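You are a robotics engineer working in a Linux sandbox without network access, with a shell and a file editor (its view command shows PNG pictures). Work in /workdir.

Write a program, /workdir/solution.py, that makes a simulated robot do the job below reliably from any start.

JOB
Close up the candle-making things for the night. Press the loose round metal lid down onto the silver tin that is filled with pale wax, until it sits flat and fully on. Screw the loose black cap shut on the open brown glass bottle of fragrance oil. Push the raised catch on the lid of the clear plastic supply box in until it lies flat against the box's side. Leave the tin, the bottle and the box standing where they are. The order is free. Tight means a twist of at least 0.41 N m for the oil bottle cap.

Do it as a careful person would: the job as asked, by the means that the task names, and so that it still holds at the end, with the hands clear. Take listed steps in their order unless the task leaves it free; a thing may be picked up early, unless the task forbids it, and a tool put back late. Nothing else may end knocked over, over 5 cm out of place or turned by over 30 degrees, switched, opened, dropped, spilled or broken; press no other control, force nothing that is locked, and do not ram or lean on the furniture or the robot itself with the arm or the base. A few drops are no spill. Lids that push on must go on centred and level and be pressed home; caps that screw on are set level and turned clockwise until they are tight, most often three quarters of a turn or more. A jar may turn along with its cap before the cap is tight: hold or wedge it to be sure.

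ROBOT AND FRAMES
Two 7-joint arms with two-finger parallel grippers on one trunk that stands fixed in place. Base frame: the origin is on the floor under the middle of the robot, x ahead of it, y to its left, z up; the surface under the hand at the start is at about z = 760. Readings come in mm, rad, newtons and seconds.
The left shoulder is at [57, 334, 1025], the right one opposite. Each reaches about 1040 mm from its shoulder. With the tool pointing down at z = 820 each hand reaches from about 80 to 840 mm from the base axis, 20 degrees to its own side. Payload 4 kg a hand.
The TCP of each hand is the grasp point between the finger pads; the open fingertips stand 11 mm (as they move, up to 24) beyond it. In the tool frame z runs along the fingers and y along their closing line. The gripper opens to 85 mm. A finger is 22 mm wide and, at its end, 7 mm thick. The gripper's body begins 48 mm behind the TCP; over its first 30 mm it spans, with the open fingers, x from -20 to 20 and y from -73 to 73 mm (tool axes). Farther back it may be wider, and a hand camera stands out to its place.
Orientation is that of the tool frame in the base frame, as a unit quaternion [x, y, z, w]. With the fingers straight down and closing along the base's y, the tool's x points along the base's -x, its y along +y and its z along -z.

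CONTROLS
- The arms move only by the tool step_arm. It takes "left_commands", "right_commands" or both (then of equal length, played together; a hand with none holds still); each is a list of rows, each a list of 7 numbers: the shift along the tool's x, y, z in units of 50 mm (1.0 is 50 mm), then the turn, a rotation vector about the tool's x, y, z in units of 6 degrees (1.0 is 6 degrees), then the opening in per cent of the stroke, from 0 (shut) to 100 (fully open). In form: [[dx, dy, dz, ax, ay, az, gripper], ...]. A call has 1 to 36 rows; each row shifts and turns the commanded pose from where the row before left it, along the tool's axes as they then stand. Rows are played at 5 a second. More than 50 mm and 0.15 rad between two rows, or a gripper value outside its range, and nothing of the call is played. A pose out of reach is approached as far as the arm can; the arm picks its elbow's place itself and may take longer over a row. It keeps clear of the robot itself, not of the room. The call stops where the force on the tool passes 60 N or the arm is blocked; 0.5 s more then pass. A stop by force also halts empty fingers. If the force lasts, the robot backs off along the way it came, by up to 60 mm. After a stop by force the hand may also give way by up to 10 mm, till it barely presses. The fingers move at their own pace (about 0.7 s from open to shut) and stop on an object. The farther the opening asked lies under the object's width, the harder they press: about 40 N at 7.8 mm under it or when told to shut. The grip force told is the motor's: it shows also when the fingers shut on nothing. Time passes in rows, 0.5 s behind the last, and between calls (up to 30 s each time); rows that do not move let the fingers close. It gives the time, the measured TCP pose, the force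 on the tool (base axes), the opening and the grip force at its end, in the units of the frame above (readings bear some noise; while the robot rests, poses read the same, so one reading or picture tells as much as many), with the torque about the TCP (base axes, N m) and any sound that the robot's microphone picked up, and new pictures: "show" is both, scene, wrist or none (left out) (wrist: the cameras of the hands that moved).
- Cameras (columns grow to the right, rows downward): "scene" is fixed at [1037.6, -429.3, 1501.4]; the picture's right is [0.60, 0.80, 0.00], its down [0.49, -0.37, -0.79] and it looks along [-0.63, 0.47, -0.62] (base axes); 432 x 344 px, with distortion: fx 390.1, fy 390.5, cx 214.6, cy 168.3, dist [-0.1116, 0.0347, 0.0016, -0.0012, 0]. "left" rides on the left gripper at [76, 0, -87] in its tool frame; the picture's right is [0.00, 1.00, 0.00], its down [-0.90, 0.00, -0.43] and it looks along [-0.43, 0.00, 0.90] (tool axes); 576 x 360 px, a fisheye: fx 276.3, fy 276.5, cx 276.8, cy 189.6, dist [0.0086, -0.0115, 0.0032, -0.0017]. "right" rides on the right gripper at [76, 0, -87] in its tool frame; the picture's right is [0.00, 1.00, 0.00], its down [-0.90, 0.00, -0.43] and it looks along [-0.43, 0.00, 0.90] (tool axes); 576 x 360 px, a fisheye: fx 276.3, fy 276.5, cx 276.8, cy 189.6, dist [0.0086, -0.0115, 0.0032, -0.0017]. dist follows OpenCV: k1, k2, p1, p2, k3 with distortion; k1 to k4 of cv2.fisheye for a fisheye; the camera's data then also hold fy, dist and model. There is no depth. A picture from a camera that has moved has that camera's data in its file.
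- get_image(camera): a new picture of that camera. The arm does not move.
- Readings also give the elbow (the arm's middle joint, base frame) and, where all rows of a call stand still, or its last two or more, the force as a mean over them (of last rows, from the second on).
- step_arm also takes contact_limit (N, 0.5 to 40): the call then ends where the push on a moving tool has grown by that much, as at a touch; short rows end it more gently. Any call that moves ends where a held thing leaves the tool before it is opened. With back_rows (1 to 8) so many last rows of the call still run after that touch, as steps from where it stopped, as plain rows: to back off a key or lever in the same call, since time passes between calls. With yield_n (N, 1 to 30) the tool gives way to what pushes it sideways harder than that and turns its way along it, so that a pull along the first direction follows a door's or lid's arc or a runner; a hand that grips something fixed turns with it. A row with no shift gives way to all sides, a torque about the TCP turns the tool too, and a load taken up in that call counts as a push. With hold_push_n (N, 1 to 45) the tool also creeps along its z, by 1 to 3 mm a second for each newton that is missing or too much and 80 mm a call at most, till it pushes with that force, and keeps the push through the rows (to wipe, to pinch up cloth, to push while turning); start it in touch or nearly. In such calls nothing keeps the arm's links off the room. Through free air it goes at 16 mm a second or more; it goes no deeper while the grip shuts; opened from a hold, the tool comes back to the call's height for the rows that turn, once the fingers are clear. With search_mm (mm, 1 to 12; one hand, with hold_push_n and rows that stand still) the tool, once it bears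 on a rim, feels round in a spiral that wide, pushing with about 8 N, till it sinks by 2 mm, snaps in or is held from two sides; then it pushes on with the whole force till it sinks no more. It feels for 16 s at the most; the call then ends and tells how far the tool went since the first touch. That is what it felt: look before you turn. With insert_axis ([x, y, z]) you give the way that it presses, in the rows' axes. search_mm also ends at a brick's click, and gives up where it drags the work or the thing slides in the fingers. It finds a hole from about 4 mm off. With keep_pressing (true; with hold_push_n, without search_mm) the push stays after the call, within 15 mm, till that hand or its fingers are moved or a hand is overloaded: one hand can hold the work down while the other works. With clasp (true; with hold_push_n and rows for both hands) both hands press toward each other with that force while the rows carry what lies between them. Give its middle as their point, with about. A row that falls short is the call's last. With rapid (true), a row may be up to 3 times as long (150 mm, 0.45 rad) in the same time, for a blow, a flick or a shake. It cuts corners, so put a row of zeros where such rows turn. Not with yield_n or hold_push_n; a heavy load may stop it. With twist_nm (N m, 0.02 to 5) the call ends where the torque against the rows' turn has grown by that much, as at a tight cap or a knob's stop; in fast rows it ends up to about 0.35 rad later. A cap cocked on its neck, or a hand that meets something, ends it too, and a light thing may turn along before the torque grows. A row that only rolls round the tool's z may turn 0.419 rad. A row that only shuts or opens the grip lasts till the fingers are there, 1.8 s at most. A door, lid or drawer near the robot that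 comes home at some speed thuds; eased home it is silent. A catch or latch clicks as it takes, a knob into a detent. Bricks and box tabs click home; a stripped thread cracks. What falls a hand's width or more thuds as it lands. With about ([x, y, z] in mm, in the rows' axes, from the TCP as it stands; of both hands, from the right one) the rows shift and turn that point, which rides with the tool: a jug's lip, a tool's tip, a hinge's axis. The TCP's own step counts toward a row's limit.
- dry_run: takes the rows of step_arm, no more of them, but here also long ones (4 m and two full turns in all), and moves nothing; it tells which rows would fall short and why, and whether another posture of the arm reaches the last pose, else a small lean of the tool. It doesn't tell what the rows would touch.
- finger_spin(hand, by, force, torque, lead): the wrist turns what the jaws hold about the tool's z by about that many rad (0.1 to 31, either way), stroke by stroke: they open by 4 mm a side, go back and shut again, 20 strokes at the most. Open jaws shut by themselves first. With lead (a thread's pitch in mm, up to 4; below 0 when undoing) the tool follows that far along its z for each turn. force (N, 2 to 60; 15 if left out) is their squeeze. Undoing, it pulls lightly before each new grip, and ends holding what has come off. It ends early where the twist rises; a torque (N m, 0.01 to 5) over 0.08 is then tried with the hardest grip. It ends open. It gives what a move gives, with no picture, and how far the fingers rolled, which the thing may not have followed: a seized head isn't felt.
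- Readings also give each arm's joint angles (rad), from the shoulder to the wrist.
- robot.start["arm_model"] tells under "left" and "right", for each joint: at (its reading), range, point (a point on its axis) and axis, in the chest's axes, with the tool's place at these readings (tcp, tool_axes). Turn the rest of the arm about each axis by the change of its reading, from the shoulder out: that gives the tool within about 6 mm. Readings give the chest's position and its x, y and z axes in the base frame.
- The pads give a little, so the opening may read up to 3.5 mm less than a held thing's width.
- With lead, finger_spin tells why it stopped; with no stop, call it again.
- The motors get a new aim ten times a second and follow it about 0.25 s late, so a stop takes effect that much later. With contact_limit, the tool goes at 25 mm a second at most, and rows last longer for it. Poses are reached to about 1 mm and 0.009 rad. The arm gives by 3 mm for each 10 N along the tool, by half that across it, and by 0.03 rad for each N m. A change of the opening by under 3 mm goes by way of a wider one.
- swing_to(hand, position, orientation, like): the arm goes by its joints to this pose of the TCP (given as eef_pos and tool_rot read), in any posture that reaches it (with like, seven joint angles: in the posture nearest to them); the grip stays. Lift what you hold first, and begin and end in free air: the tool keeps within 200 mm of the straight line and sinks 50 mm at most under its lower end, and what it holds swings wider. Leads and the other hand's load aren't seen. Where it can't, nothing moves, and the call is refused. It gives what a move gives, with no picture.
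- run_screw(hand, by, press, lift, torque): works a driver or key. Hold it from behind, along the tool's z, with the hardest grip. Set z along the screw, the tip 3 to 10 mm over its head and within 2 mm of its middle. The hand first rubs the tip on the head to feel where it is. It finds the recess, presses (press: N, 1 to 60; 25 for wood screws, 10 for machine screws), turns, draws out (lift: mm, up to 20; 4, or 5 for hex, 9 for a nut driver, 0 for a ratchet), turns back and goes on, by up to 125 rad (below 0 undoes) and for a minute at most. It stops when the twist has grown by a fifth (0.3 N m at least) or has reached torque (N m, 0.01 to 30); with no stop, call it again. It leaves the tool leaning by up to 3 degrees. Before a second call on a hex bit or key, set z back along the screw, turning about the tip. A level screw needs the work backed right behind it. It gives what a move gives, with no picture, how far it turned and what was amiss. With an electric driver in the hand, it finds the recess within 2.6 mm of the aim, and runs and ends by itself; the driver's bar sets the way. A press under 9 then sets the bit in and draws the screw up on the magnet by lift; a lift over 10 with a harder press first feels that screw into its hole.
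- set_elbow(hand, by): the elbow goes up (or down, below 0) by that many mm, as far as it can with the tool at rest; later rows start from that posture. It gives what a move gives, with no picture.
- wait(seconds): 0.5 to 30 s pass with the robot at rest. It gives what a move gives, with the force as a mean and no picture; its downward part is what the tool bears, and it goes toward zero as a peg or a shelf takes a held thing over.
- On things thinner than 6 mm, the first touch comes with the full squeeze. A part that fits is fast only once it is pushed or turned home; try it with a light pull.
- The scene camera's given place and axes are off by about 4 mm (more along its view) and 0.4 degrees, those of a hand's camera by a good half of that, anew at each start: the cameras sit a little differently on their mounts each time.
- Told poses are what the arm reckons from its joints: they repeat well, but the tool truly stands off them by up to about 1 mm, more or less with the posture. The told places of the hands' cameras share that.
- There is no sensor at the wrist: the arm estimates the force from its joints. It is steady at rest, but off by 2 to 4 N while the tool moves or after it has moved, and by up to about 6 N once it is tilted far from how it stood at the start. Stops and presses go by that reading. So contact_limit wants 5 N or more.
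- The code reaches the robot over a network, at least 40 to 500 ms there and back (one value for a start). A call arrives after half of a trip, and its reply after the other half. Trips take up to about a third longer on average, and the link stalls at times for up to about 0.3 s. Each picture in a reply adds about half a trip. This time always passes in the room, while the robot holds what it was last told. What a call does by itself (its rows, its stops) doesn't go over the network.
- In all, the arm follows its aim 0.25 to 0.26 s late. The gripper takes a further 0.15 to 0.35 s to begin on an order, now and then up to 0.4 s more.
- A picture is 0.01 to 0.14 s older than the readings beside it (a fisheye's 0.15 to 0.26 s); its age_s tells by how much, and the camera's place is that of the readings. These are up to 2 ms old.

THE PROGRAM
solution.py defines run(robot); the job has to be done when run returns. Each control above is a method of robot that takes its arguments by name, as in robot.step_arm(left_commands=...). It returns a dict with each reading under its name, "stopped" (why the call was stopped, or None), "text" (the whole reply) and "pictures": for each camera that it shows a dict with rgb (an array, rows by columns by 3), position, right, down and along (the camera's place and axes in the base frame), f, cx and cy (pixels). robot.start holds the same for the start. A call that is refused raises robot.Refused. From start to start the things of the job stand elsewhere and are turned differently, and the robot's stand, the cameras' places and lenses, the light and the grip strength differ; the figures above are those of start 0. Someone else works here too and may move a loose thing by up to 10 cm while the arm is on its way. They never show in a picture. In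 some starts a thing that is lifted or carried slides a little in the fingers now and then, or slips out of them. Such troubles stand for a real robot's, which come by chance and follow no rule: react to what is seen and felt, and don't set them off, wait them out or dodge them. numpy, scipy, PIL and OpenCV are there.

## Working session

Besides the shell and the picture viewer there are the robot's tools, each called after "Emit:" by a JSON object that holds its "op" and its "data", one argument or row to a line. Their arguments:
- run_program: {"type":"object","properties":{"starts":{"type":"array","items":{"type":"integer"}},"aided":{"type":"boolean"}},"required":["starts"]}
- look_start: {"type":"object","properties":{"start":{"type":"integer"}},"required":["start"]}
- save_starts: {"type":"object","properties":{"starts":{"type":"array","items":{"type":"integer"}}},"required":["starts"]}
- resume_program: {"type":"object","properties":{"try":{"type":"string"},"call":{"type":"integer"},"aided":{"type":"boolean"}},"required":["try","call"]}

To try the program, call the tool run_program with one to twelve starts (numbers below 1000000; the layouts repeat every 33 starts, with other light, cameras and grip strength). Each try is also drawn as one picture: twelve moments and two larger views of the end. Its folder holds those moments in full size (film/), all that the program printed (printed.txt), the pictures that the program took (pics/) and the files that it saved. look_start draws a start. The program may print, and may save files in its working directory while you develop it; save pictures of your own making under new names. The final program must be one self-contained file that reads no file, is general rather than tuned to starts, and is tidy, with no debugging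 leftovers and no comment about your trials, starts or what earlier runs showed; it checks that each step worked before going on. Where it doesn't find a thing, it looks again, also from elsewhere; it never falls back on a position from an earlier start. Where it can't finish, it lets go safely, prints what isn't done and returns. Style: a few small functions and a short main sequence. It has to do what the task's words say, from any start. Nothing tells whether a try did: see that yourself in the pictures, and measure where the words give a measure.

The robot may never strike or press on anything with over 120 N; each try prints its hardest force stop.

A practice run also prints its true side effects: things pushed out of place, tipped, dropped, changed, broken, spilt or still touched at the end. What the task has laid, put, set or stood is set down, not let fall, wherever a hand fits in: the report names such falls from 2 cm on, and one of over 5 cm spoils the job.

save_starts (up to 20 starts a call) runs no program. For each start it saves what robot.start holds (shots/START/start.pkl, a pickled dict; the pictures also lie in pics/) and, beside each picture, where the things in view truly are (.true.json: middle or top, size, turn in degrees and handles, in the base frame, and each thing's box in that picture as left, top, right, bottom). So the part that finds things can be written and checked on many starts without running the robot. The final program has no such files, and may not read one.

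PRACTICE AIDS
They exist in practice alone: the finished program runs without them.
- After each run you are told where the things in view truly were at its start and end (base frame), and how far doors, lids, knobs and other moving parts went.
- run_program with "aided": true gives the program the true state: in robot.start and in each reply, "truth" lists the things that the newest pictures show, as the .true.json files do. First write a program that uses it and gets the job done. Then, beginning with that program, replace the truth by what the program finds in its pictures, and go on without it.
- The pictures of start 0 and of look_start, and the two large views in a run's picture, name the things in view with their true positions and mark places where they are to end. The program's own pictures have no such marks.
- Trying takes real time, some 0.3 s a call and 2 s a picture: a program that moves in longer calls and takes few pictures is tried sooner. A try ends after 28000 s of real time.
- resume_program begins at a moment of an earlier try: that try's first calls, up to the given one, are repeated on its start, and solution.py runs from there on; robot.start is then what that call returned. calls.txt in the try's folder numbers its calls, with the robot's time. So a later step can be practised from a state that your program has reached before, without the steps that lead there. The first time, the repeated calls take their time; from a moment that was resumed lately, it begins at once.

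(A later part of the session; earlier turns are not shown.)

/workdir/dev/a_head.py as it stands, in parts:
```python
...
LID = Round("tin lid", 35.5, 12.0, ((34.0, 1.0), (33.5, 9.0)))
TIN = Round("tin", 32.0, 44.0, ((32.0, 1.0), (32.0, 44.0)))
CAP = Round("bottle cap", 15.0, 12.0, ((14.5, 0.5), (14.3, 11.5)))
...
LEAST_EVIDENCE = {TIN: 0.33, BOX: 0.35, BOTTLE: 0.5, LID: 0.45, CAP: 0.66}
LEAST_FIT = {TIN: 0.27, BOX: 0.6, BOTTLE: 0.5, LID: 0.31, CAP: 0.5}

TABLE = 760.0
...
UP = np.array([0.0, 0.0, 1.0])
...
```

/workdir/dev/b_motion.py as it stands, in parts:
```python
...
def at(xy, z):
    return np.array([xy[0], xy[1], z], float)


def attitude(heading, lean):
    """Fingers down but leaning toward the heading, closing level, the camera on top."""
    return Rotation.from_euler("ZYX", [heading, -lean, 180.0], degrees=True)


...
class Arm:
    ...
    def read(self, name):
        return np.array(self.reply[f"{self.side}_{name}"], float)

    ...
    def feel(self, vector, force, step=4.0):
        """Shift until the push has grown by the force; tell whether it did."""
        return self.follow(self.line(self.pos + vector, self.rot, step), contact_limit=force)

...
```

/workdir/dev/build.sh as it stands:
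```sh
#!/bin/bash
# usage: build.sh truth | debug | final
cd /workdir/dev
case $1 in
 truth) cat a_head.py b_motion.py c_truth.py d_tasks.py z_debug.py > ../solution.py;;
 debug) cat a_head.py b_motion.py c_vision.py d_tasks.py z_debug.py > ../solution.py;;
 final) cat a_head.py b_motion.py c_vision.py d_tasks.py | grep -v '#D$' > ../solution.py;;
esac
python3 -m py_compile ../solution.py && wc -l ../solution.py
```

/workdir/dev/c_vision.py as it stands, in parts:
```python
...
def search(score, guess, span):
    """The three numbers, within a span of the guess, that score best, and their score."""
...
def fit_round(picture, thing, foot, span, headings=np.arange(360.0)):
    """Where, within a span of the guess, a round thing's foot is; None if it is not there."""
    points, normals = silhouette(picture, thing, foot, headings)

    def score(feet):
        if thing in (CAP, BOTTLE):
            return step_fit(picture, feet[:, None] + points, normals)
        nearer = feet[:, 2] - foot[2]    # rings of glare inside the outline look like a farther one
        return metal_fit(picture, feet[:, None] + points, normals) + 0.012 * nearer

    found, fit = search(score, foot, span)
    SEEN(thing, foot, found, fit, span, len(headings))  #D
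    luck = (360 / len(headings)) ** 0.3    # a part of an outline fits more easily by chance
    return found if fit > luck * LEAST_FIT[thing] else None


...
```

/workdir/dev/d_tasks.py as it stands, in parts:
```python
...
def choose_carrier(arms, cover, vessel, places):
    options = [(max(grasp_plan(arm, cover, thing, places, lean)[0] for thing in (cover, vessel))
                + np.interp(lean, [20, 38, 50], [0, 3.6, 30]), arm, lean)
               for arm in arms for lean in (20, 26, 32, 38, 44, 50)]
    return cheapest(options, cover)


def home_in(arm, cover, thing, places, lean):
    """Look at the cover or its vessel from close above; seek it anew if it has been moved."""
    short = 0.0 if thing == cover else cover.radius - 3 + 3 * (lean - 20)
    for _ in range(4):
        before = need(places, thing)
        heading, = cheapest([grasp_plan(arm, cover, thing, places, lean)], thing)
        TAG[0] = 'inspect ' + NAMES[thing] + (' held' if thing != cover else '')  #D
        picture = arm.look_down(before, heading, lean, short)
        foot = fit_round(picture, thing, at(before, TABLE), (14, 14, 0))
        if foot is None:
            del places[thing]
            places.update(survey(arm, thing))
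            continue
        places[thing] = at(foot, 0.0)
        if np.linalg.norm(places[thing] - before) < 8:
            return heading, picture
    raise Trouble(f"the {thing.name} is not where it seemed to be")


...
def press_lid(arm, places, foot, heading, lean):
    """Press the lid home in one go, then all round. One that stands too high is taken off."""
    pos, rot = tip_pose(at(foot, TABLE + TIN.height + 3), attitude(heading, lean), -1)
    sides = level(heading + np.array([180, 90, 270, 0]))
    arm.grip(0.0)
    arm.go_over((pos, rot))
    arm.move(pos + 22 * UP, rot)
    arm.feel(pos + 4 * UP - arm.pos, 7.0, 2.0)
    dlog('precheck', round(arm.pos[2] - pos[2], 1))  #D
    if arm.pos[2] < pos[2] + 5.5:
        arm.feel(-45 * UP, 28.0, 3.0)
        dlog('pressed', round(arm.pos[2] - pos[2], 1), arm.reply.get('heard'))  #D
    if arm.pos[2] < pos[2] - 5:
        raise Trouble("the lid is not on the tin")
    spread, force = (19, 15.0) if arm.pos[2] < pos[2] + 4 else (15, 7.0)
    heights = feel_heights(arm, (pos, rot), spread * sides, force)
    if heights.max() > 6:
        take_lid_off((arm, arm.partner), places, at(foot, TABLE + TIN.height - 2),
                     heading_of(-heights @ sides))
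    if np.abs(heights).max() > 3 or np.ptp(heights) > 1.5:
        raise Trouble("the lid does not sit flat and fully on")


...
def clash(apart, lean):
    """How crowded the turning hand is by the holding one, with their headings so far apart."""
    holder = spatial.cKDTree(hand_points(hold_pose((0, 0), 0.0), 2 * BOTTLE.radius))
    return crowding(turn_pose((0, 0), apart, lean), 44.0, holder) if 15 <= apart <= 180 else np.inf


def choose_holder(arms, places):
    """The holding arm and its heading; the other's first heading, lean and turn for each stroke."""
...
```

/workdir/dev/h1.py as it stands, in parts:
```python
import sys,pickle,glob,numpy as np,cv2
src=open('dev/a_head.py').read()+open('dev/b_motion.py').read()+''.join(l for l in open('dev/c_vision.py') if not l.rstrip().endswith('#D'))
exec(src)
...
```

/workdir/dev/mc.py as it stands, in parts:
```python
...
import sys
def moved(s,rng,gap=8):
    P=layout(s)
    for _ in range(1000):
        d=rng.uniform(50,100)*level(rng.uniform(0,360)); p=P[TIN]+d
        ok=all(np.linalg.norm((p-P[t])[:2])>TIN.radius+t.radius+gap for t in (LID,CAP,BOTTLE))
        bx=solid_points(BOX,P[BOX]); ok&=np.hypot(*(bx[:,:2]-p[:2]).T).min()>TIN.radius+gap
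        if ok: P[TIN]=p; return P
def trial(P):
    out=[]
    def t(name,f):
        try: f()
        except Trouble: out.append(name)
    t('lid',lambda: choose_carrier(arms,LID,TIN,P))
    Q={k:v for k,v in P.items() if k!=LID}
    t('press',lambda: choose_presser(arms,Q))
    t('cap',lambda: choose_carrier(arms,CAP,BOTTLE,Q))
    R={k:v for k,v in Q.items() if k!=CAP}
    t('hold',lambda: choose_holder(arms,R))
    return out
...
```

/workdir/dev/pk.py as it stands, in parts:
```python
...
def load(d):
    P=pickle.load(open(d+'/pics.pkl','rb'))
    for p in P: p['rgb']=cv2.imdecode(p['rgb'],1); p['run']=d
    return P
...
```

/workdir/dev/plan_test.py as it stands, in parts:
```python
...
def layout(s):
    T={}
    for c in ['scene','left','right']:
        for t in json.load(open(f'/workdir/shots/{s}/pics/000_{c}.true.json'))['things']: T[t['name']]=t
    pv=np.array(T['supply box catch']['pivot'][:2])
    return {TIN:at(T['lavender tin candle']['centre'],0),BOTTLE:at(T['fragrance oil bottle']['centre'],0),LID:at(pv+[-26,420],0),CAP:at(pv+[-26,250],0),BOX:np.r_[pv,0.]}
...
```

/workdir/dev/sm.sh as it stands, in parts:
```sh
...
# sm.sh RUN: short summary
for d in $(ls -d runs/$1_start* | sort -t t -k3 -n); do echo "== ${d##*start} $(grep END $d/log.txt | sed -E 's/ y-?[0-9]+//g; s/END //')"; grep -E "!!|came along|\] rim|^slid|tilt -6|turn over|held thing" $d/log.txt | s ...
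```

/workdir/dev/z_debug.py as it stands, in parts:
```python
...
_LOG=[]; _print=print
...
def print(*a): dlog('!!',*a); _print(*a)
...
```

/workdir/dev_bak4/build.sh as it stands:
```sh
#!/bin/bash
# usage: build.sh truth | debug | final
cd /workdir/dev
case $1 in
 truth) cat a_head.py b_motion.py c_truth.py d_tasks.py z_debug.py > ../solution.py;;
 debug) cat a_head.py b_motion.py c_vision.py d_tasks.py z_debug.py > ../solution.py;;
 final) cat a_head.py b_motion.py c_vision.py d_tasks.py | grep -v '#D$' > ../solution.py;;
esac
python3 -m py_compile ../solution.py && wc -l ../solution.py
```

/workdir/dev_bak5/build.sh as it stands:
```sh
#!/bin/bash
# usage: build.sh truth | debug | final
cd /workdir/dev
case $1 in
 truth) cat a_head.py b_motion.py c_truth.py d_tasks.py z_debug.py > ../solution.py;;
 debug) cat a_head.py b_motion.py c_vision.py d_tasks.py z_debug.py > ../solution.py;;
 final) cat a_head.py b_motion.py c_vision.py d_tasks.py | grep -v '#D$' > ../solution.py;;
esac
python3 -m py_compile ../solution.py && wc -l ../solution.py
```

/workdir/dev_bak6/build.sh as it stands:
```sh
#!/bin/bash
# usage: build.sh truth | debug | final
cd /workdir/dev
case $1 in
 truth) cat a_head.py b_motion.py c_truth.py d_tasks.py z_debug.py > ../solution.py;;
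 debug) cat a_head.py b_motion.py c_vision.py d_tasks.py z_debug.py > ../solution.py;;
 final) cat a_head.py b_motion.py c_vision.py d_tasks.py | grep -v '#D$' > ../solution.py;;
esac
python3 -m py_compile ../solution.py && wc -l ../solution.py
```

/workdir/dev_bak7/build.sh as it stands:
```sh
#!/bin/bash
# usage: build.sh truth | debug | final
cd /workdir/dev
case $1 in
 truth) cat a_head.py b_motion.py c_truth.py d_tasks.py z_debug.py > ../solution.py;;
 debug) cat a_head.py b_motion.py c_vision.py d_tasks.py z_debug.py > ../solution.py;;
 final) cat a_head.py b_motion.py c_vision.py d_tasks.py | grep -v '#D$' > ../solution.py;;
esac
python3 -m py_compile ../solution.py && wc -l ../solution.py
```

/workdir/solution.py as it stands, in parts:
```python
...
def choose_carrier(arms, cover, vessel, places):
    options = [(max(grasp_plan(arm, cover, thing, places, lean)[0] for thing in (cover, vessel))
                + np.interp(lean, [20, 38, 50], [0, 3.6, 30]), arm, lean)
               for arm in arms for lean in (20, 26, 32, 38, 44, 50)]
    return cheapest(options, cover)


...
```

Emit:
{"op": "resume_program", "data": {
  "try": "056_start147",
  "call": 21,
  "aided": true
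}}

```text
start 147: the program ran to its end; ended at 429 s after 263 calls; force stops 0; side effects: none; picture: runs/057_start147/film.png
truly, at the start (base frame, mm): lavender tin candle middle [724.0, 134.0, 782.0], turned -177.0 degrees; fragrance oil bottle middle [693.0, 45.0, 800.0], turned 167.0 degrees; supply box catch middle [648.0, -270.0, 813.0], turned to 80.0 degrees (shut 0.0, open 80.0); tin lid middle [630.0, 150.0, 766.0], turned -90.0 degrees; long tealight wick middle [688.0, -198.0, 810.0], turned -90.0 degrees; dye bottle middle [687.0, -250.0, 805.0], turned -178.0 degrees; dye bottle cap middle [687.0, -267.0, 805.0], turned -178.0 degrees; supply box lid middle [719.0, -270.0, 829.0], turned to -0.0 degrees (shut 0.0, open 115.0); oil bottle cap middle [630.0, -20.0, 766.0], turned -90.0 degrees; dye bottle middle [688.0, -322.0, 805.0], turned -176.0 degrees; dye bottle middle [687.0, -205.0, 774.0], turned 172.0 degrees; dye bottle cap middle [684.0, -222.0, 774.0], turned 172.0 degrees; dye bottle middle [677.0, -266.0, 774.0], turned -178.0 degrees; dye bottle middle [729.0, -231.0, 805.0], turned 12.0 degrees; dye bottle cap middle [677.0, -283.0, 774.0], turned -178.0 degrees; dye bottle cap middle [689.0, -339.0, 805.0], turned -176.0 degrees
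truly, at the end (base frame, mm): lavender tin candle middle [763.0, 87.0, 782.0], turned -173.0 degrees; fragrance oil bottle middle [691.0, 45.0, 800.0], turned 158.0 degrees; supply box catch middle [648.0, -270.0, 813.0], turned to 80.0 degrees (shut 0.0, open 80.0); dye bottle middle [688.0, -322.0, 805.0], turned -176.0 degrees; dye bottle cap middle [689.0, -339.0, 805.0], turned -176.0 degrees; dye bottle cap middle [687.0, -267.0, 805.0], turned -178.0 degrees; dye bottle middle [687.0, -250.0, 805.0], turned -178.0 degrees; supply box lid middle [719.0, -270.0, 829.0], turned to -0.0 degrees (shut 0.0, open 115.0); dye bottle middle [679.0, -327.0, 774.0], turned 3.0 degrees; dye bottle cap middle [680.0, -344.0, 774.0], turned 3.0 degrees; dye bottle cap middle [677.0, -283.0, 774.0], turned -178.0 degrees; dye bottle middle [677.0, -266.0, 774.0], turned -178.0 degrees; long tealight wick middle [688.0, -198.0, 810.0], turned -90.0 degrees; long tealight wick middle [722.0, -310.0, 810.0], turned -90.0 degrees; lift-out tray middle [720.0, -270.0, 804.0], turned -90.0 degrees; dye bottle middle [707.0, -331.0, 774.0], turned 2.0 degrees
truly, parts that move: supply box catch turns from 0 (shut) to 80 (open) degrees: 80 at the start, 80 to 80 on the way, 80 at the end; supply box lid turns from 0 (shut) to 115 (open) degrees: -0 at the start, -0 to -0 on the way, -0 at the end
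```

```bash
cd /workdir; grep -v -E "^\[[0-9]+\] stroke|>>" runs/057_start147/log.txt | cut -c1-170 | head -50; tail -3 runs/057_start147/log.txt | cut -c1-250
```

```text
survey | tin 0.87/0.29 e3 | box 0.81/0.42 e0 | bottle 0.80/0.27 e2 | lid 0.60/0.27 e2 | cap 0.99/0.45 e1
tin lid by left 26
   [17] fit tin 360 0.42 moved [ 1.8 -0.9  0. ] err [-0.7  0.6  0. ]
   [20] fit tin 151 0.61 moved [-0.6 -1.5  0. ] err [-1.3 -0.9  0. ]
[31] facing tin [62.4, 63.3, 64.1] 28 -> 20.8  lid [630, 150, 766] y-90 t0; candle [757, 86, 782] y-173 t0; cap [630, -20, 766] y-90 t0; bottle [693, 45, 800] y167 t0; ca
   facing: was 1.2 is 1.2
   [34] fit tin lid 360 0.48 moved [2.2 2.  0. ] err [0.2 0.5 0. ]
[49] facing tin lid [71.1, 69.2, 70.8] -18 -> -17.3  lid [631, 151, 766] y-91 t0; candle [757, 86, 782] y-173 t0; cap [630, -20, 766] y-90 t0; bottle [693, 45, 800] y167 
   facing: was 1.3 is 1.3
[51] gripped 69.2  
   [54] fit tin 360 0.45 moved [-0.2  1.3  0. ] err [ 0. -0.  0.]
   [54] fit tin lid 282 0.57 moved [0.1 0.  1.4] err [-0.8 -0.5 -0.1]
   [57] fit tin 151 0.57 moved [ 0.2 -0.6  0. ] err [ 0.3 -0.6  0. ]
[63] hook 1 tilt 2 rim -0.1 slid 1.6 sunk 6.8  lid [761, 87, 804] y-53 t2; candle [761, 87, 782] y-173 t0; cap [630, -20, 766] y-90 t0; bottle [693, 45, 800] y167 t0; cat
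   [67] fit tin lid 360 0.47 moved [3.5 1.4 0. ] err [-0.4  0.4  0. ]
precheck 4.2
pressed -0.4 snap
[86] heights 15.0 [-0.1 -0.1 -0.4 -0.3]  lid [763, 87, 800] y-53 t0; candle [763, 87, 782] y-173 t0; cap [630, -20, 766] y-90 t0; bottle [693, 45, 800] y167 t0; catch [65
survey | tin 0.73/0.26 e0 | box 0.82/0.44 e2 | bottle 0.80/0.27 e2 | lid 0.27/0.26 e410 | cap 0.99/0.45 e1
bottle cap by right 20
   bar 24.2 25.8 [630. -20.] -71.0
   [107] fit bottle cap 360 0.76 moved [0.1 0.4 0. ] err [-0.4  0.9  0. ]
[113] gripped 29.7  
   [116] fit oil bottle 360 0.93 moved [ 1.9 -1.2  0. ] err [-0.1  0.3  0. ]
   [116] fit bottle cap 282 0.96 moved [-0.8  0.1  0.8] err [-0.6  0.  -2. ]
   [119] fit oil bottle 151 0.94 moved [-0.4  0.4  0. ] err [-0.5  0.6  0. ]
[123] sunk 5.9 True  lid [763, 87, 800] y-53 t0; candle [763, 87, 782] y-173 t0; cap [693, 45, 840] y-88 t1; bottle [692, 45, 800] y167 t1; catch [656, -270, 812] a80.0
holder cost 22.5
hold by right 50 -55 16 45
   [131] fit oil bottle 360 0.90 moved [-0.9  0.4  0. ] err [0.  0.6 0. ]
   ahead [-1.33 -1.32]
idle [-0.12 -0.18  0.03 -0.1  -0.25 -0.12]
END lid [763, 87, 800] y-53 t0; candle [763, 87, 782] y-173 t0; cap [691, 45, 837] y-95 t0; bottle [691, 45, 800] y158 t0; catch [656, -270, 812] a80.0 t 429.0
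[238] stroke w 29.7 f 30.7 z -0.6 F [-4. -0.  8.] [-0.09, -0.14, 0.24, 0.34, 0.32, 0.5]  
[248] stroke w 29.1 f 30.9 z -0.1 F [-4. -1.  8.] [0.55, 0.64, 0.64]  lid [763, 87, 800] y-53 t0; candle [763, 87, 782] y-173 t0; cap [692, 45, 837] y-97 t0; bottle [692, 45, 800] y157 t0; catch [656, -270, 812] a80.0
END lid [763, 87, 800] y-53 t0; candle [763, 87, 782] y-173 t0; cap [691, 45, 837] y-95 t0; bottle [691, 45, 800] y158 t0; catch [656, -270, 812] a80.0 t 429.0
```

```bash
cd /workdir/dev; cat > dbg2.py <<'EOF'
exec(open('/workdir/dev/plan_test.py').read().split("if __name__")[0])
for L,Z in ((80,45),(74,45),(68,44),(62,42)):
    def hold_pose(place, heading, back=0.0):
        rot = attitude(heading, L)
        return at(place, TABLE + Z) - rot.apply([0, 0, 13.0 + back]), rot
    clash.cache_clear()
    for s,xy in ((0,(689,80)),(0,(662,66)),(32,(659,230)),(19,(755,-18)),(7,None),(15,None)):
        P=layout(s); del P[LID],P[CAP]
        if xy: P[TIN]=at(xy,0)
        try: h,*r=choose_holder(arms,P); _print(L,s,h.side,r,_LOG[-1])
        except Trouble: _print(L,s,'none')
EOF
python3 dbg2.py
```

```text
80 0 none
80 0 none
80 32 none
80 19 none
80 7 right [np.int64(25), np.int64(-60), 40, 20] holder cost 38.0
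80 15 right [np.int64(50), np.int64(-55), 16, 45] holder cost 22.5
74 0 none
74 0 none
74 32 right [np.int64(90), np.int64(-60), 24, 30] holder cost 61.9
74 19 none
74 7 left [np.int64(-30), np.int64(80), 40, 20] holder cost 49.0
74 15 right [np.int64(50), np.int64(-55), 24, 45] holder cost 30.6
68 0 right [np.int64(20), np.int64(-70), 40, 20] holder cost 77.8
68 0 none
68 32 right [np.int64(90), np.int64(-60), 24, 30] holder cost 64.9
68 19 none
68 7 left [np.int64(-30), np.int64(80), 40, 20] holder cost 58.1
68 15 right [np.int64(50), np.int64(-55), 24, 45] holder cost 38.4
62 0 right [np.int64(30), np.int64(-75), 40, 20] holder cost 91.0
62 0 left [np.int64(-75), np.int64(85), 24, 45] holder cost 78.1
62 32 right [np.int64(90), np.int64(-60), 40, 30] holder cost 71.1
62 19 none
62 7 left [np.int64(-55), np.int64(80), 40, 30] holder cost 56.2
62 15 right [np.int64(50), np.int64(-70), 24, 30] holder cost 45.2
```

```bash
cd /workdir; bash dev/build.sh debug; sed -i 's/for lean in (20, 26, 32, 38, 44, 50)\]/for lean in (50,)]/' solution.py; grep -n "for lean in (50,)" solution.py; echo 'close_bottle=close_box=lambda *a: None' >> solution.py
```

```text
1245 ../solution.py
624:               for arm in arms for lean in (50,)]
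```

Emit:
{"op": "run_program", "data": {
  "starts": [5,19,29],
  "aided": true
}}

```text
start 5: the program ran to its end; ended at 900 s after 506 calls; force stops 0; side effects: frosted candle/cap on the floor; frosted candle/cap was dropped, not set down; picture: runs/058_start5/film.png
truly, at the start (base frame, mm): lavender tin candle middle [795.0, 51.0, 782.0], turned 179.0 degrees; fragrance oil bottle middle [603.0, -76.0, 800.0], turned 66.0 degrees; supply box catch middle [648.0, -220.0, 813.0], turned to 80.0 degrees (shut 0.0, open 80.0); tin lid middle [630.0, 200.0, 766.0], turned -90.0 degrees; dye bottle cap middle [689.0, -289.0, 805.0], turned -176.0 degrees; dye bottle middle [688.0, -272.0, 805.0], turned -176.0 degrees; dye bottle cap middle [687.0, -217.0, 805.0], turned -178.0 degrees; supply box lid middle [719.0, -220.0, 829.0], turned to -0.0 degrees (shut 0.0, open 115.0); dye bottle middle [687.0, -200.0, 805.0], turned -178.0 degrees; oil bottle cap middle [630.0, 30.0, 766.0], turned -90.0 degrees; dye bottle cap middle [680.0, -294.0, 774.0], turned 3.0 degrees; dye bottle middle [679.0, -277.0, 774.0], turned 3.0 degrees; dye bottle middle [677.0, -216.0, 774.0], turned -178.0 degrees; long tealight wick middle [688.0, -148.0, 810.0], turned -90.0 degrees; lift-out tray middle [720.0, -220.0, 804.0], turned -90.0 degrees; dye bottle cap middle [707.0, -298.0, 774.0], turned 2.0 degrees
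truly, at the end (base frame, mm): lavender tin candle middle [783.0, 152.0, 782.0], turned 180.0 degrees; fragrance oil bottle middle [603.0, -76.0, 800.0], turned 66.0 degrees; supply box catch middle [648.0, -220.0, 813.0], turned to 80.0 degrees (shut 0.0, open 80.0); dye bottle cap middle [689.0, -289.0, 805.0], turned -176.0 degrees; dye bottle middle [688.0, -272.0, 805.0], turned -176.0 degrees; dye bottle cap middle [687.0, -217.0, 805.0], turned -178.0 degrees; dye bottle cap middle [680.0, -294.0, 774.0], turned 3.0 degrees; dye bottle middle [679.0, -277.0, 774.0], turned 3.0 degrees; supply box lid middle [719.0, -220.0, 829.0], turned to -0.0 degrees (shut 0.0, open 115.0); dye bottle middle [687.0, -200.0, 805.0], turned -178.0 degrees; dye bottle cap middle [677.0, -233.0, 774.0], turned -178.0 degrees; long tealight wick middle [722.0, -260.0, 810.0], turned -90.0 degrees; dye bottle middle [677.0, -216.0, 774.0], turned -178.0 degrees; dye bottle cap middle [707.0, -298.0, 774.0], turned 2.0 degrees; dye bottle middle [707.0, -281.0, 774.0], turned 2.0 degrees; lift-out tray middle [720.0, -220.0, 804.0], turned -90.0 degrees
truly, parts that move: supply box catch turns from 0 (shut) to 80 (open) degrees: 80 at the start, 80 to 80 on the way, 80 at the end; supply box lid turns from 0 (shut) to 115 (open) degrees: -0 at the start, -0 to -0 on the way, -0 at the end
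Trouble with pressing the lid on the tin: the right hand was stopped: stopped in row 7 (right hand): the held thing left the tool; the commanded pose is now the measured one
Trouble with pressing the lid on the tin: the lid is not on the tin
Trouble with pressing the lid on the tin: the lid is not on the tin
Trouble with pressing the lid on the tin: the lid is not on the tin
Trouble with pressing the lid on the tin: the lid is not on the tin
Trouble with pressing the lid on the tin: the lid is not on the tin
Trouble with pressing the lid on the tin: the lid is not on the tin
Trouble with pressing the lid on the tin: the lid is not on the tin
Trouble with pressing the lid on the tin: the lid is not on the tin
Trouble with pressing the lid on the tin: the lid does not sit flat and fully on
Not done: pressing the lid on the tin

start 19: the program ran to its end; ended at 969 s after 691 calls; force stops 0; side effects: none; picture: runs/058_start19/film.png
truly, at the start (base frame, mm): lavender tin candle middle [790.0, 66.0, 782.0], turned -4.0 degrees; fragrance oil bottle middle [760.0, -89.0, 800.0], turned -17.0 degrees; supply box catch middle [698.0, -270.0, 813.0], turned to 80.0 degrees (shut 0.0, open 80.0); dye bottle middle [738.0, -322.0, 805.0], turned -176.0 degrees; dye bottle cap middle [737.0, -267.0, 805.0], turned -178.0 degrees; dye bottle cap middle [739.0, -339.0, 805.0], turned -176.0 degrees; dye bottle middle [737.0, -250.0, 805.0], turned -178.0 degrees; supply box lid middle [769.0, -270.0, 829.0], turned to -0.0 degrees (shut 0.0, open 115.0); long tealight wick middle [738.0, -198.0, 810.0], turned -90.0 degrees; dye bottle middle [727.0, -266.0, 774.0], turned -178.0 degrees; dye bottle middle [729.0, -327.0, 774.0], turned 3.0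 degrees; dye bottle cap middle [730.0, -344.0, 774.0], turned 3.0 degrees; dye bottle cap middle [734.0, -222.0, 774.0], turned 172.0 degrees; long tealight wick middle [772.0, -310.0, 810.0], turned -90.0 degrees; lift-out tray middle [770.0, -270.0, 804.0], turned -90.0 degrees; dye bottle middle [737.0, -205.0, 774.0], turned 172.0 degrees
truly, at the end (base frame, mm): lavender tin candle middle [790.0, 66.0, 782.0], turned -4.0 degrees; fragrance oil bottle middle [760.0, -89.0, 800.0], turned -17.0 degrees; supply box catch middle [698.0, -270.0, 813.0], turned to 80.0 degrees (shut 0.0, open 80.0); dye bottle middle [738.0, -322.0, 805.0], turned -176.0 degrees; dye bottle cap middle [739.0, -339.0, 805.0], turned -176.0 degrees; dye bottle cap middle [737.0, -267.0, 805.0], turned -178.0 degrees; dye bottle middle [737.0, -250.0, 805.0], turned -178.0 degrees; supply box lid middle [769.0, -270.0, 829.0], turned to -0.0 degrees (shut 0.0, open 115.0); dye bottle middle [729.0, -327.0, 774.0], turned 3.0 degrees; dye bottle cap middle [730.0, -344.0, 774.0], turned 3.0 degrees; dye bottle cap middle [727.0, -283.0, 774.0], turned -178.0 degrees; dye bottle middle [727.0, -266.0, 774.0], turned -178.0 degrees; long tealight wick middle [738.0, -198.0, 810.0], turned -90.0 degrees; tin lid middle [680.0, 150.0, 766.0], turned -90.0 degrees; long tealight wick middle [772.0, -310.0, 810.0], turned -90.0 degrees; dye bottle cap middle [734.0, -222.0, 774.0], turned 172.0 degrees
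truly, parts that move: supply box catch turns from 0 (shut) to 80 (open) degrees: 80 at the start, 80 to 80 on the way, 80 at the end; supply box lid turns from 0 (shut) to 115 (open) degrees: -0 at the start, -0 to -0 on the way, -0 at the end
Trouble with pressing the lid on the tin: the tin is not where it seemed to be
Trouble with pressing the lid on the tin: the tin is not where it seemed to be
Trouble with pressing the lid on the tin: the tin is not where it seemed to be
Trouble with pressing the lid on the tin: the tin is not where it seemed to be
Trouble with pressing the lid on the tin: the tin is not where it seemed to be
Trouble with pressing the lid on the tin: the tin is not where it seemed to be
Trouble with pressing the lid on the tin: the tin is not where it seemed to be
Trouble with pressing the lid on the tin: the tin is not where it seemed to be
Trouble with pressing the lid on the tin: the tin is not where it seemed to be
Trouble with pressing the lid on the tin: the tin is not where it seemed to be
Not done: pressing the lid on the tin

start 29: the program ran to its end; ended at 205 s after 103 calls; force stops 0; side effects: none; picture: runs/058_start29/film.png
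truly, at the start (base frame, mm): lavender tin candle middle [831.0, 289.0, 782.0], turned 87.0 degrees; fragrance oil bottle middle [680.0, 20.0, 800.0], turned -165.0 degrees; supply box catch middle [698.0, -170.0, 813.0], turned to 80.0 degrees (shut 0.0, open 80.0); dye bottle middle [737.0, -149.0, 805.0], turned -178.0 degrees; dye bottle cap middle [737.0, -167.0, 805.0], turned -178.0 degrees; dye bottle middle [738.0, -221.0, 805.0], turned -176.0 degrees; supply box lid middle [769.0, -170.0, 829.0], turned to -0.0 degrees (shut 0.0, open 115.0); dye bottle cap middle [739.0, -239.0, 805.0], turned -176.0 degrees; dye bottle middle [727.0, -165.0, 774.0], turned -178.0 degrees; dye bottle cap middle [727.0, -183.0, 774.0], turned -178.0 degrees; dye bottle cap middle [734.0, -122.0, 774.0], turned 172.0 degrees; dye bottle middle [737.0, -105.0, 774.0], turned 172.0 degrees; dye bottle middle [729.0, -226.0, 774.0], turned 3.0 degrees
truly, at the end (base frame, mm): lavender tin candle middle [842.0, 289.0, 782.0], turned 89.0 degrees; fragrance oil bottle middle [680.0, 20.0, 800.0], turned -165.0 degrees; supply box catch middle [698.0, -170.0, 813.0], turned to 80.0 degrees (shut 0.0, open 80.0); dye bottle cap middle [739.0, -239.0, 805.0], turned -176.0 degrees; dye bottle middle [738.0, -221.0, 805.0], turned -176.0 degrees; dye bottle cap middle [730.0, -244.0, 774.0], turned 3.0 degrees; dye bottle middle [729.0, -226.0, 774.0], turned 3.0 degrees; dye bottle cap middle [737.0, -167.0, 805.0], turned -178.0 degrees; dye bottle cap middle [727.0, -183.0, 774.0], turned -178.0 degrees; supply box lid middle [769.0, -170.0, 829.0], turned to -0.0 degrees (shut 0.0, open 115.0); dye bottle cap middle [757.0, -248.0, 774.0], turned 2.0 degrees; dye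 bottle middle [737.0, -149.0, 805.0], turned -178.0 degrees; long tealight wick middle [772.0, -210.0, 810.0], turned -90.0 degrees; dye bottle middle [757.0, -230.0, 774.0], turned 2.0 degrees; lift-out tray middle [770.0, -170.0, 804.0], turned -90.0 degrees; dye bottle cap middle [762.0, -191.0, 774.0], turned 5.0 degrees
truly, parts that move: supply box catch turns from 0 (shut) to 80 (open) degrees: 80 at the start, 80 to 80 on the way, 80 at the end; supply box lid turns from 0 (shut) to 115 (open) degrees: -0 at the start, -0 to -0 on the way, -0 at the end
```

```bash
cd /workdir; for s in 5 19 29; do echo == $s; grep -v -E "^\[[0-9]+\] stroke" runs/058_start$s/log.txt | sed -E 's/; (cap|bottle|catch) \[.*//' | cut -c1-170 | head -$([ $s = 5 ] && echo 45 || echo 26); done; tail -12 runs/058_start5/log.txt | cut -c1-200
```

```text
== 5
survey | tin 0.94/0.42 e2 | box 0.82/0.47 e3 | bottle 0.84/0.32 e2 | lid 0.62/0.24 e2 | cap 0.99/0.43 e2
tin lid by right 50
   [16] fit tin 360 0.33 moved [0.4 1.1 0. ] err [-0.1 -0.4  0. ]
   [19] fit tin 151 0.52 moved [-0.9 -0.1  0. ] err [-1.  -0.5  0. ]
[32] facing tin [62.8, 64.0, 63.2] 27 -> 14.1  lid [630, 200, 766] y-90 t0; candle [796, 51, 782] y178 t0
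   facing: was -1.1 is -1.1
   [35] fit tin lid 360 0.42 moved [-1.5  1.9  0. ] err [-0.5 -0.1  0. ]
[48] facing tin lid [71.2, 69.2, 70.4] 43 -> 44.8  lid [630, 201, 766] y-90 t0; candle [796, 51, 782] y178 t0
   facing: was 0.2 is 0.2
[50] gripped 68.8  
   [53] fit tin 360 0.24 moved [-1.1  0.5  0. ] err [-2.3  0.1  0. ]
survey | tin 0.92/0.24 e0 | box 0.71/0.43 e10 | bottle 0.64/0.30 e4 | lid 0.23/0.22 e369 | cap 0.99/0.43 e2
   [67] fit tin 360 0.25 moved [-1.2  0.4  0. ] err [-1.2  0.4  0. ]
survey | tin 0.91/0.23 e0 | box 0.75/0.45 e10 | bottle 0.67/0.29 e3 | lid 0.24/0.24 e370 | cap 0.99/0.44 e0
   [81] fit tin 360 0.25 moved [-0.4 -0.2  0. ] err [-0.4 -0.2  0. ]
survey | tin 0.90/0.23 e0 | box 0.71/0.43 e10 | bottle 0.67/0.36 e5 | lid 0.24/0.22 e369 | cap 0.99/0.45 e2
   [95] fit tin 360 0.26 moved [-2.4 -0.4  0. ] err [-2.4 -0.4  0. ]
   >> [96] heard: thud, thud
   >> [96] stopped in row 7 (right hand): the held thing left the tool; the commanded pose is now the measured one
!! Trouble with pressing the lid on the tin: the right hand was stopped: stopped in row 7 (right hand): the held thing left the tool; the commanded pose is now the measur
survey | tin 0.90/0.23 e2 | box 0.80/0.45 e3 | bottle 0.84/0.33 e2 | lid 0.24/0.23 e100 | cap 0.99/0.48 e2
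survey | tin 0.88/0.22 e2 | box 0.75/0.42 e3 | bottle 0.81/0.50 e2 | lid 0.24/0.22 e551 | cap 0.95/0.43 e0
   [130] fit tin 360 0.51 moved [1.5 1.5 0. ] err [0.  1.5 0. ]
   leaning 0.0 0.0
   [132] fit tin lid 360 0.32 moved [ 1.6 -3.   0. ] err [ 86.1  40.  -58. ]
precheck 3.7
pressed -40.7 None
!! Trouble with pressing the lid on the tin: the lid is not on the tin
survey | tin 0.88/0.23 e3 | box 0.80/0.45 e3 | bottle 0.84/0.34 e2 | lid 0.24/0.23 e100 | cap 0.99/0.46 e0
survey | tin 0.89/0.21 e1 | box 0.76/0.43 e1 | bottle 0.81/0.50 e2 | lid 0.24/0.22 e548 | cap 0.96/0.43 e0
   [174] fit tin 360 0.51 moved [ 0.4 -0.7  0. ] err [-0.6 -0.2  0. ]
   leaning 0.0 0.0
   [176] fit tin lid 360 0.34 moved [ 1.5 -2.9  0. ] err [ 75.5 140.6 -58. ]
precheck 4.1
pressed -15.6 None
!! Trouble with pressing the lid on the tin: the lid is not on the tin
survey | tin 0.89/0.25 e2 | box 0.80/0.41 e3 | bottle 0.83/0.33 e3 | lid 0.24/0.22 e542 | cap 0.99/0.47 e2
survey | tin 0.89/0.22 e1 | box 0.75/0.42 e1 | bottle 0.81/0.50 e4 | lid 0.24/0.22 e544 | cap 0.96/0.42 e0
   [217] fit tin 360 0.52 moved [ 0.2 -0.7  0. ] err [-0.3 -0.2  0. ]
   leaning 0.0 0.0
   [219] fit tin lid 360 0.33 moved [ 2.5 -3.1  0. ] err [ 75.  140.4 -58. ]
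precheck 2.9
pressed -15.6 None
!! Trouble with pressing the lid on the tin: the lid is not on the tin
survey | tin 0.90/0.23 e1 | box 0.83/0.47 e3 | bottle 0.83/0.33 e2 | lid 0.24/0.22 e100 | cap 0.99/0.50 e2
== 19
survey | tin 0.82/0.28 e3 | box 0.67/0.39 e2 | bottle 0.83/0.26 e3 | lid 0.57/0.25 e3 | cap 0.94/0.34 e3
tin lid by right 50
   [16] fit tin 360 0.25 moved [ 2.5 -1.8  0. ] err [-0.5 -0.3  0. ]
survey | tin 0.84/0.28 e3 | box 0.68/0.41 e2 | bottle 0.83/0.27 e5 | lid 0.58/0.23 e2 | cap 0.95/0.33 e3
   [30] fit tin 360 0.24 moved [2.6 0.  0. ] err [-0.4  0.   0. ]
survey | tin 0.82/0.27 e2 | box 0.70/0.39 e0 | bottle 0.82/0.27 e3 | lid 0.58/0.24 e1 | cap 0.94/0.38 e3
   [45] fit tin 360 0.25 moved [ 0.8 -1.8  0. ] err [-0.7 -0.3  0. ]
survey | tin 0.82/0.27 e3 | box 0.66/0.36 e0 | bottle 0.83/0.27 e3 | lid 0.58/0.24 e1 | cap 0.95/0.34 e3
   [59] fit tin 360 0.26 moved [ 2.9 -0.7  0. ] err [-0.1 -0.7  0. ]
survey | tin 0.82/0.27 e2 | box 0.68/0.38 e2 | bottle 0.83/0.27 e5 | lid 0.59/0.24 e2 | cap 0.96/0.37 e3
!! Trouble with pressing the lid on the tin: the tin is not where it seemed to be
survey | tin 0.86/0.27 e3 | box 0.68/0.38 e2 | bottle 0.83/0.26 e5 | lid 0.59/0.24 e3 | cap 0.95/0.36 e3
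tin lid by right 50
   [86] fit tin 360 0.25 moved [ 2.8 -0.8  0. ] err [-0.2 -0.8  0. ]
survey | tin 0.78/0.26 e3 | box 0.70/0.38 e2 | bottle 0.83/0.27 e5 | lid 0.57/0.24 e2 | cap 0.95/0.37 e3
   [100] fit tin 360 0.25 moved [ 2.  -0.3  0. ] err [-1.  -0.3  0. ]
survey | tin 0.74/0.26 e2 | box 0.68/0.36 e2 | bottle 0.82/0.28 e5 | lid 0.56/0.25 e2 | cap 0.93/0.37 e3
   [114] fit tin 360 0.26 moved [ 0.4 -1.9  0. ] err [-1.1 -0.4  0. ]
survey | tin 0.78/0.26 e2 | box 0.68/0.37 e2 | bottle 0.82/0.27 e5 | lid 0.57/0.24 e2 | cap 0.94/0.36 e3
   [129] fit tin 360 0.23 moved [ 0.1 -1.5  0. ] err [-1.4  0.   0. ]
survey | tin 0.81/0.26 e3 | box 0.69/0.35 e2 | bottle 0.83/0.27 e5 | lid 0.57/0.25 e2 | cap 0.94/0.35 e3
!! Trouble with pressing the lid on the tin: the tin is not where it seemed to be
survey | tin 0.78/0.26 e2 | box 0.70/0.38 e2 | bottle 0.83/0.27 e5 | lid 0.57/0.25 e2 | cap 0.93/0.35 e3
tin lid by right 50
   [155] fit tin 360 0.26 moved [ 0.6 -1.7  0. ] err [-0.9 -0.2  0. ]
survey | tin 0.76/0.26 e3 | box 0.70/0.39 e2 | bottle 0.83/0.27 e5 | lid 0.56/0.24 e3 | cap 0.94/0.37 e3
== 29
survey | tin 0.91/0.30 e2 | box 0.72/0.42 e2 | bottle 0.75/0.27 e4 | lid 0.63/0.23 e1 | cap 0.87/0.41 e3
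tin lid by left 50
   [16] fit tin 360 0.38 moved [-1.6  0.9  0. ] err [-0.6  2.9  0. ]
   [19] fit tin 151 0.60 moved [-1.6 -0.6  0. ] err [-2.3  2.2  0. ]
[30] facing tin [62.7, 63.9, 63.3] -3 -> -15.7  lid [680, 250, 766] y-90 t0; candle [832, 291, 782] y88 t0
   facing: was -1.3 is -1.3
   [33] fit tin lid 360 0.50 moved [-0.9  1.7  0. ] err [-0.4  2.2  0. ]
[46] facing tin lid [69.3, 70.5, 71.1] -8 -> -16.0  lid [681, 250, 766] y-90 t0; candle [832, 291, 782] y88 t0
   facing: was 1.0 is 1.0
[48] gripped 68.7  
   [51] fit tin 360 0.25 moved [0.4 0.9 0. ] err [-1.3  1.8  0. ]
survey | tin 0.86/0.28 e2 | box 0.73/0.41 e2 | bottle 0.76/0.32 e3 | lid 0.24/0.23 e405 | cap 0.74/0.40 e1
   [65] fit tin 360 0.29 moved [-0.1  1.1  0. ] err [-1.6  1.1  0. ]
   [65] fit tin lid 282 0.65 moved [2.  1.1 2.4] err [-0.2  1.9 -1.3]
   [68] fit tin 151 0.55 moved [0.5 0.4 0. ] err [-1.1  1.5  0. ]
[74] hook 1 tilt 2 rim -1.1 slid 0.6 sunk 6.0  lid [834, 290, 804] y-90 t2; candle [834, 290, 782] y89 t0
   [78] fit tin lid 360 0.58 moved [ 2.9 -0.6  0. ] err [-0.7  1.5  0. ]
precheck 3.4
   >> [84] heard: snap
pressed -0.5 snap
[97] heights 15.0 [-0.6 -0.4 -0.8 -0.6]  lid [842, 289, 800] y-90 t0; candle [842, 289, 782] y89 t0
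END lid [842, 289, 800] y-90 t0; candle [842, 289, 782] y89 t0
!! Trouble with pressing the lid on the tin: the lid is not on the tin
survey | tin 0.92/0.24 e1 | box 0.80/0.45 e3 | bottle 0.85/0.37 e2 | lid 0.24/0.22 e102 | cap 0.99/0.48 e2
survey | tin 0.92/0.23 e1 | box 0.73/0.40 e2 | bottle 0.82/0.50 e2 | lid 0.24/0.22 e549 | cap 0.96/0.44 e2
   [479] fit tin 360 0.56 moved [ 2.  -0.6  0. ] err [ 2.  -1.6  0. ]
   leaning 0.05 -171.0
   [481] fit tin lid 360 0.37 moved [-2.  -2.1  0. ] err [ 66.  142.9 -58. ]
precheck 3.2
pressed -4.8 None
[500] heights 15.0 [-11.3 -10.7  -6.7  -4.9]  candle [784, 152, 784] y180 t4; cap [630, 30, 766] y-90 t0; bottle [603, -76, 800] y66 t0; catch [656, -220, 812] a80.0
!! Trouble with pressing the lid on the tin: the lid does not sit flat and fully on
!! Not done: pressing the lid on the tin
END lid [710, 8, 860] y-106 t2; candle [783, 152, 782] y180 t0; cap [630, 30, 766] y-90 t0; bottle [603, -76, 800] y66 t0; catch [656, -220, 812] a80.0 t 899.4
```

View /workdir/runs/058_start5/film.png

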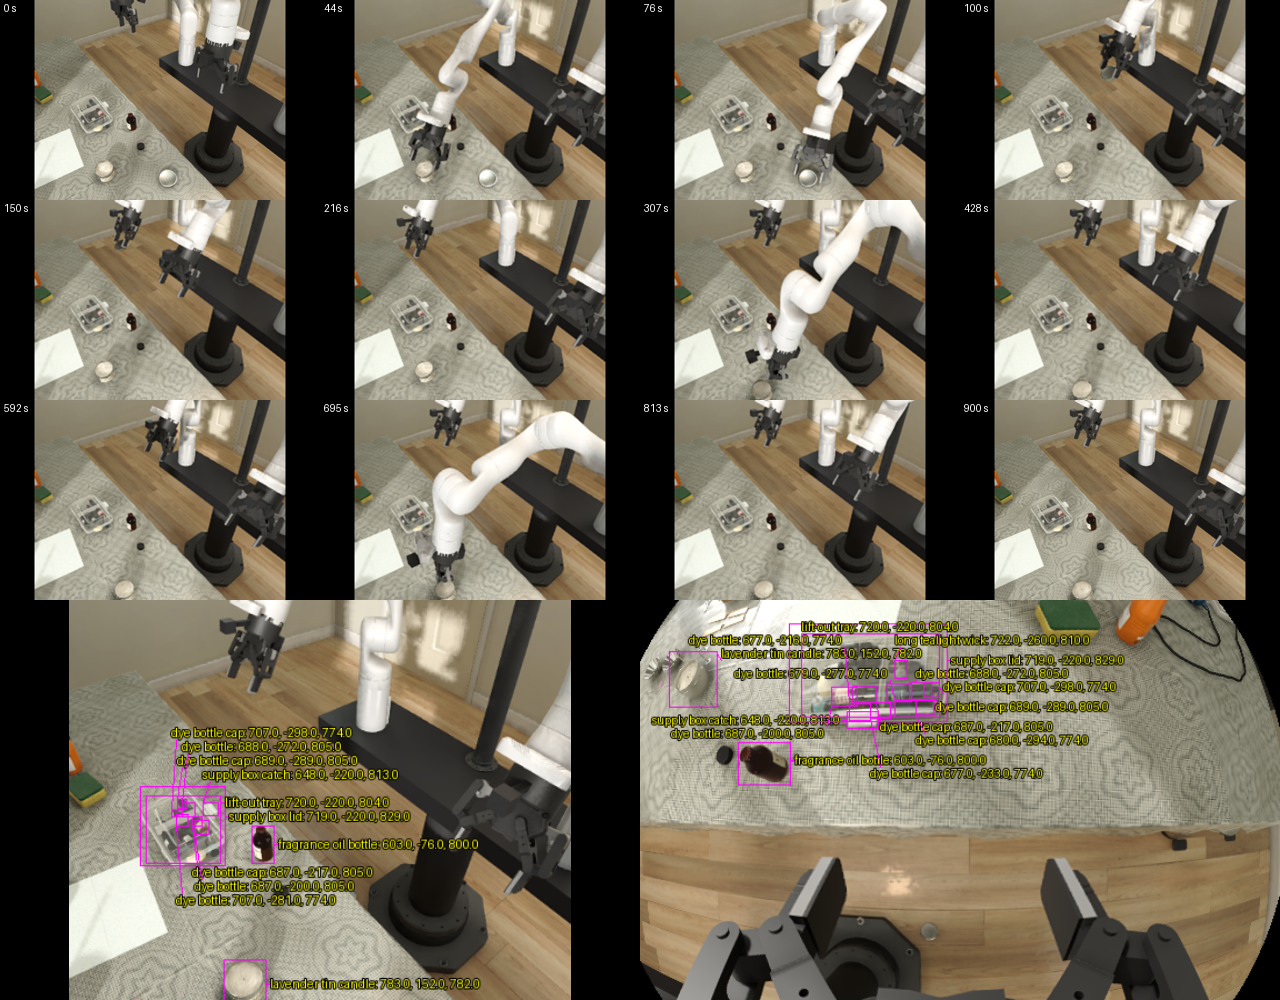

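```bash
cd /workdir; python3 - <<'EOF'
import glob,re,numpy as np,collections
good=collections.defaultdict(list); bad=collections.defaultdict(list)
for f in sorted(glob.glob('runs/0[45]*_start*/log.txt')):
    if int(f[5:8])<44: continue
    lean=None
    for l in open(f):
        m=re.match(r'tin lid by \w+ (\d+)',l)
        if m: lean=int(m[1])
        m=re.search(r'fit (tin|tin lid) (\d+) ([\d.-]+) moved \[(.*?)\] err \[(.*?)\]',l)
        if m:
            e=np.array(m[5].split(),float)
            (good if np.hypot(*e[:2])<4 and abs(e[2])<12 else bad)[(m[1],m[2],lean if m[1]=='tin' and m[2]=='360' else 0)].append(float(m[3]))
for k in sorted(set(good)|set(bad),key=str):
    g=np.sort(good[k]); b=np.sort(bad[k])[::-1]
    print(k,len(g),g[:6],np.median(g) if len(g) else '', '| bad',len(b),b[:12])
EOF
cd dev; cat > mc2.py <<'EOF'
exec(open('/workdir/dev/mc.py').read().split("if __name__")[0].replace("exec(open('/workdir/dev/plan_test.py').read().split(\"","exec(open('/workdir/dev/plan_test.py').read().split(\"if __name__\")[0])#") if 0 else open('/workdir/dev/plan_test.py').read().split("if __name__")[0])
src=open('/workdir/dev/mc.py').read(); exec(src[src.index('def moved'):src.index('def trial')])
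import collections,sys
rng=np.random.default_rng(int(sys.argv[1])); C=collections.Counter()
for s in range(33):
    for k in range(10):
        P=moved(s,rng,15)
        try: a,l=choose_carrier(arms,LID,TIN,P); C[l]+=1
        except Trouble: C['none']+=1; l=99
        if l>38: _print(s,l,P[TIN][:2].round())
_print(C)
EOF
bash build.sh debug; export OMP_NUM_THREADS=1 OPENBLAS_NUM_THREADS=1; python3 mc2.py 1 > /tmp/a.txt & python3 mc2.py 2 > /tmp/b.txt; wait; cat /tmp/a.txt /tmp/b.txt
```

```text
('tin lid', '282', 0) 71 [0.51 0.51 0.52 0.52 0.52 0.54] 0.61 | bad 0 []
('tin lid', '360', 0) 118 [0.39 0.41 0.42 0.43 0.43 0.44] 0.52 | bad 17 [0.37 0.37 0.34 0.34 0.33 0.33 0.33 0.33 0.33 0.33 0.32 0.32]
('tin', '151', 0) 107 [0.4  0.43 0.43 0.44 0.45 0.46] 0.56 | bad 10 [0.55 0.55 0.5  0.3  0.26 0.26 0.26 0.26 0.25 0.24]
('tin', '360', 20) 43 [0.37 0.39 0.4  0.4  0.4  0.42] 0.51 | bad 5 [0.23 0.21 0.19 0.18 0.18]
('tin', '360', 26) 22 [0.34 0.36 0.37 0.37 0.39 0.4 ] 0.45 | bad 2 [0.24 0.19]
('tin', '360', 32) 7 [0.41 0.44 0.45 0.47 0.48 0.48] 0.47 | bad 1 [0.19]
('tin', '360', 38) 20 [0.29 0.3  0.3  0.33 0.33 0.34] 0.345 | bad 0 []
('tin', '360', 50) 57 [0.22 0.23 0.23 0.23 0.23 0.23] 0.25 | bad 0 []
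('tin', '360', None) 43 [0.42 0.42 0.42 0.43 0.44 0.44] 0.5 | bad 4 [0.53 0.52 0.47 0.45]
1245 ../solution.py
5 44 [864.  12.]
9 44 [891. 148.]
10 44 [913. 320.]
18 99 [699. 210.]
29 44 [925. 272.]
30 44 [914. 383.]
Counter({20: 160, 26: 68, 38: 55, 32: 41, 44: 5, 'none': 1})
10 99 [874. 209.]
18 99 [549. 181.]
19 44 [873.  51.]
29 44 [906. 262.]
30 44 [908. 354.]
Counter({20: 169, 32: 56, 26: 55, 38: 45, 44: 3, 'none': 2})
```

```bash
cd /workdir; cat runs/0[45]*_start*/log.txt | grep -oE "fit (oil bottle|bottle cap) [0-9]+ [0-9.-]+" | sort | awk '{k=$2" "$3" "$4; if(c[k]++<5) a[k]=a[k]" "$5} END{for(k in a) print k,c[k],a[k]}'
cd dev; python3 - <<'EOF'
p='d_tasks.py'; s=open(p).read()
def rep(a,b):
    global s
    assert s.count(a)==1,a
    s=s.replace(a,b)
rep("+ np.interp(lean, [20, 38, 50], [0, 3.6, 30]), arm, lean)\n               for arm in arms for lean in (20, 26, 32, 38, 44, 50)]",
    "+ np.interp(lean, [20, 38, 44], [0, 3.6, 20]), arm, lean)\n               for arm in arms for lean in (20, 26, 32, 38, 44)]")
rep('''    """Look at the cover or its vessel from close above; seek it anew if it has been moved."""
    short = 0.0 if thing == cover else cover.radius - 3 + 3 * (lean - 20)
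''','''    """Look at the cover or its vessel from close above; an empty hand seeks it anew if it is gone."""
    short = 0.0 if thing == cover else cover.radius - 3 + (3 * (lean - 20) if arm.load else 0)
''')
rep('''        if foot is None:
            del places[thing]
''','''        if foot is None and arm.load:
            break
        if foot is None:
            del places[thing]
''')
rep("arm.feel(-45 * UP, 28.0, 3.0)","arm.feel(pos - 13 * UP - arm.pos, 28.0, 3.0)")
open(p,'w').write(s)
p='a_head.py'; s=open(p).read()
rep("LEAST_FIT = {TIN: 0.27,","LEAST_FIT = {TIN: 0.25,")
open(p,'w').write(s)
p='c_vision.py'; s=open(p).read()
rep("len(headings)) ** 0.3 ","len(headings)) ** 0.37 ")
open(p,'w').write(s)
EOF
python3 - <<'EOF'
import pickle,numpy as np,glob
from scipy.spatial.transform import Rotation as R
# how deep was the command when the 28 N stop came?
for d in sorted(glob.glob('/workdir/runs/05[678]_start*')):
    try: C=pickle.load(open(d+'/calls.pkl','rb'))
    except Exception: continue
    for n,k,kw,r in C:
        if kw.get('contact_limit')==28.0:
            side='left' if 'left_commands' in kw else 'right'
            print(d[-12:],len(kw[side+'_commands']),r['stopped'] and r['stopped'][:60],np.round(r[side+'_ft_force'])); break
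EOF
```

```text
bottle cap 360 63  0.16 0.69 0.69 0.71 0.72
oil bottle 360 50  0.68 0.69 0.78 0.83 0.87
oil bottle 151 25  0.92 0.94 0.94 0.95 0.95
bottle cap 282 25  0.87 0.88 0.91 0.93 0.93
056_start146 16 stopped in row 10 (left hand): the force on the tool changed [-0.  0.  4.]
056_start148 16 stopped in row 11 (left hand): the force on the tool changed [-1.  0.  3.]
056_start149 16 stopped in row 12 (left hand): the force on the tool changed [-2.  1.  1.]
056_start150 16 stopped in row 9 (left hand): the force on the tool changed  [ 0. -1.  5.]
056_start153 16 stopped in row 11 (left hand): the force on the tool changed [1. 2. 4.]
056_start156 16 stopped in row 12 (left hand): the force on the tool changed [0. 1. 3.]
056_start158 16 stopped in row 11 (left hand): the force on the tool changed [0. 2. 2.]
057_start147 16 stopped in row 12 (left hand): the force on the tool changed [-2.  0.  3.]
/058_start29 16 stopped in row 13 (left hand): the force on the tool changed [-3.  1.  3.]
s/058_start5 16 None [-0. -1.  1.]
```

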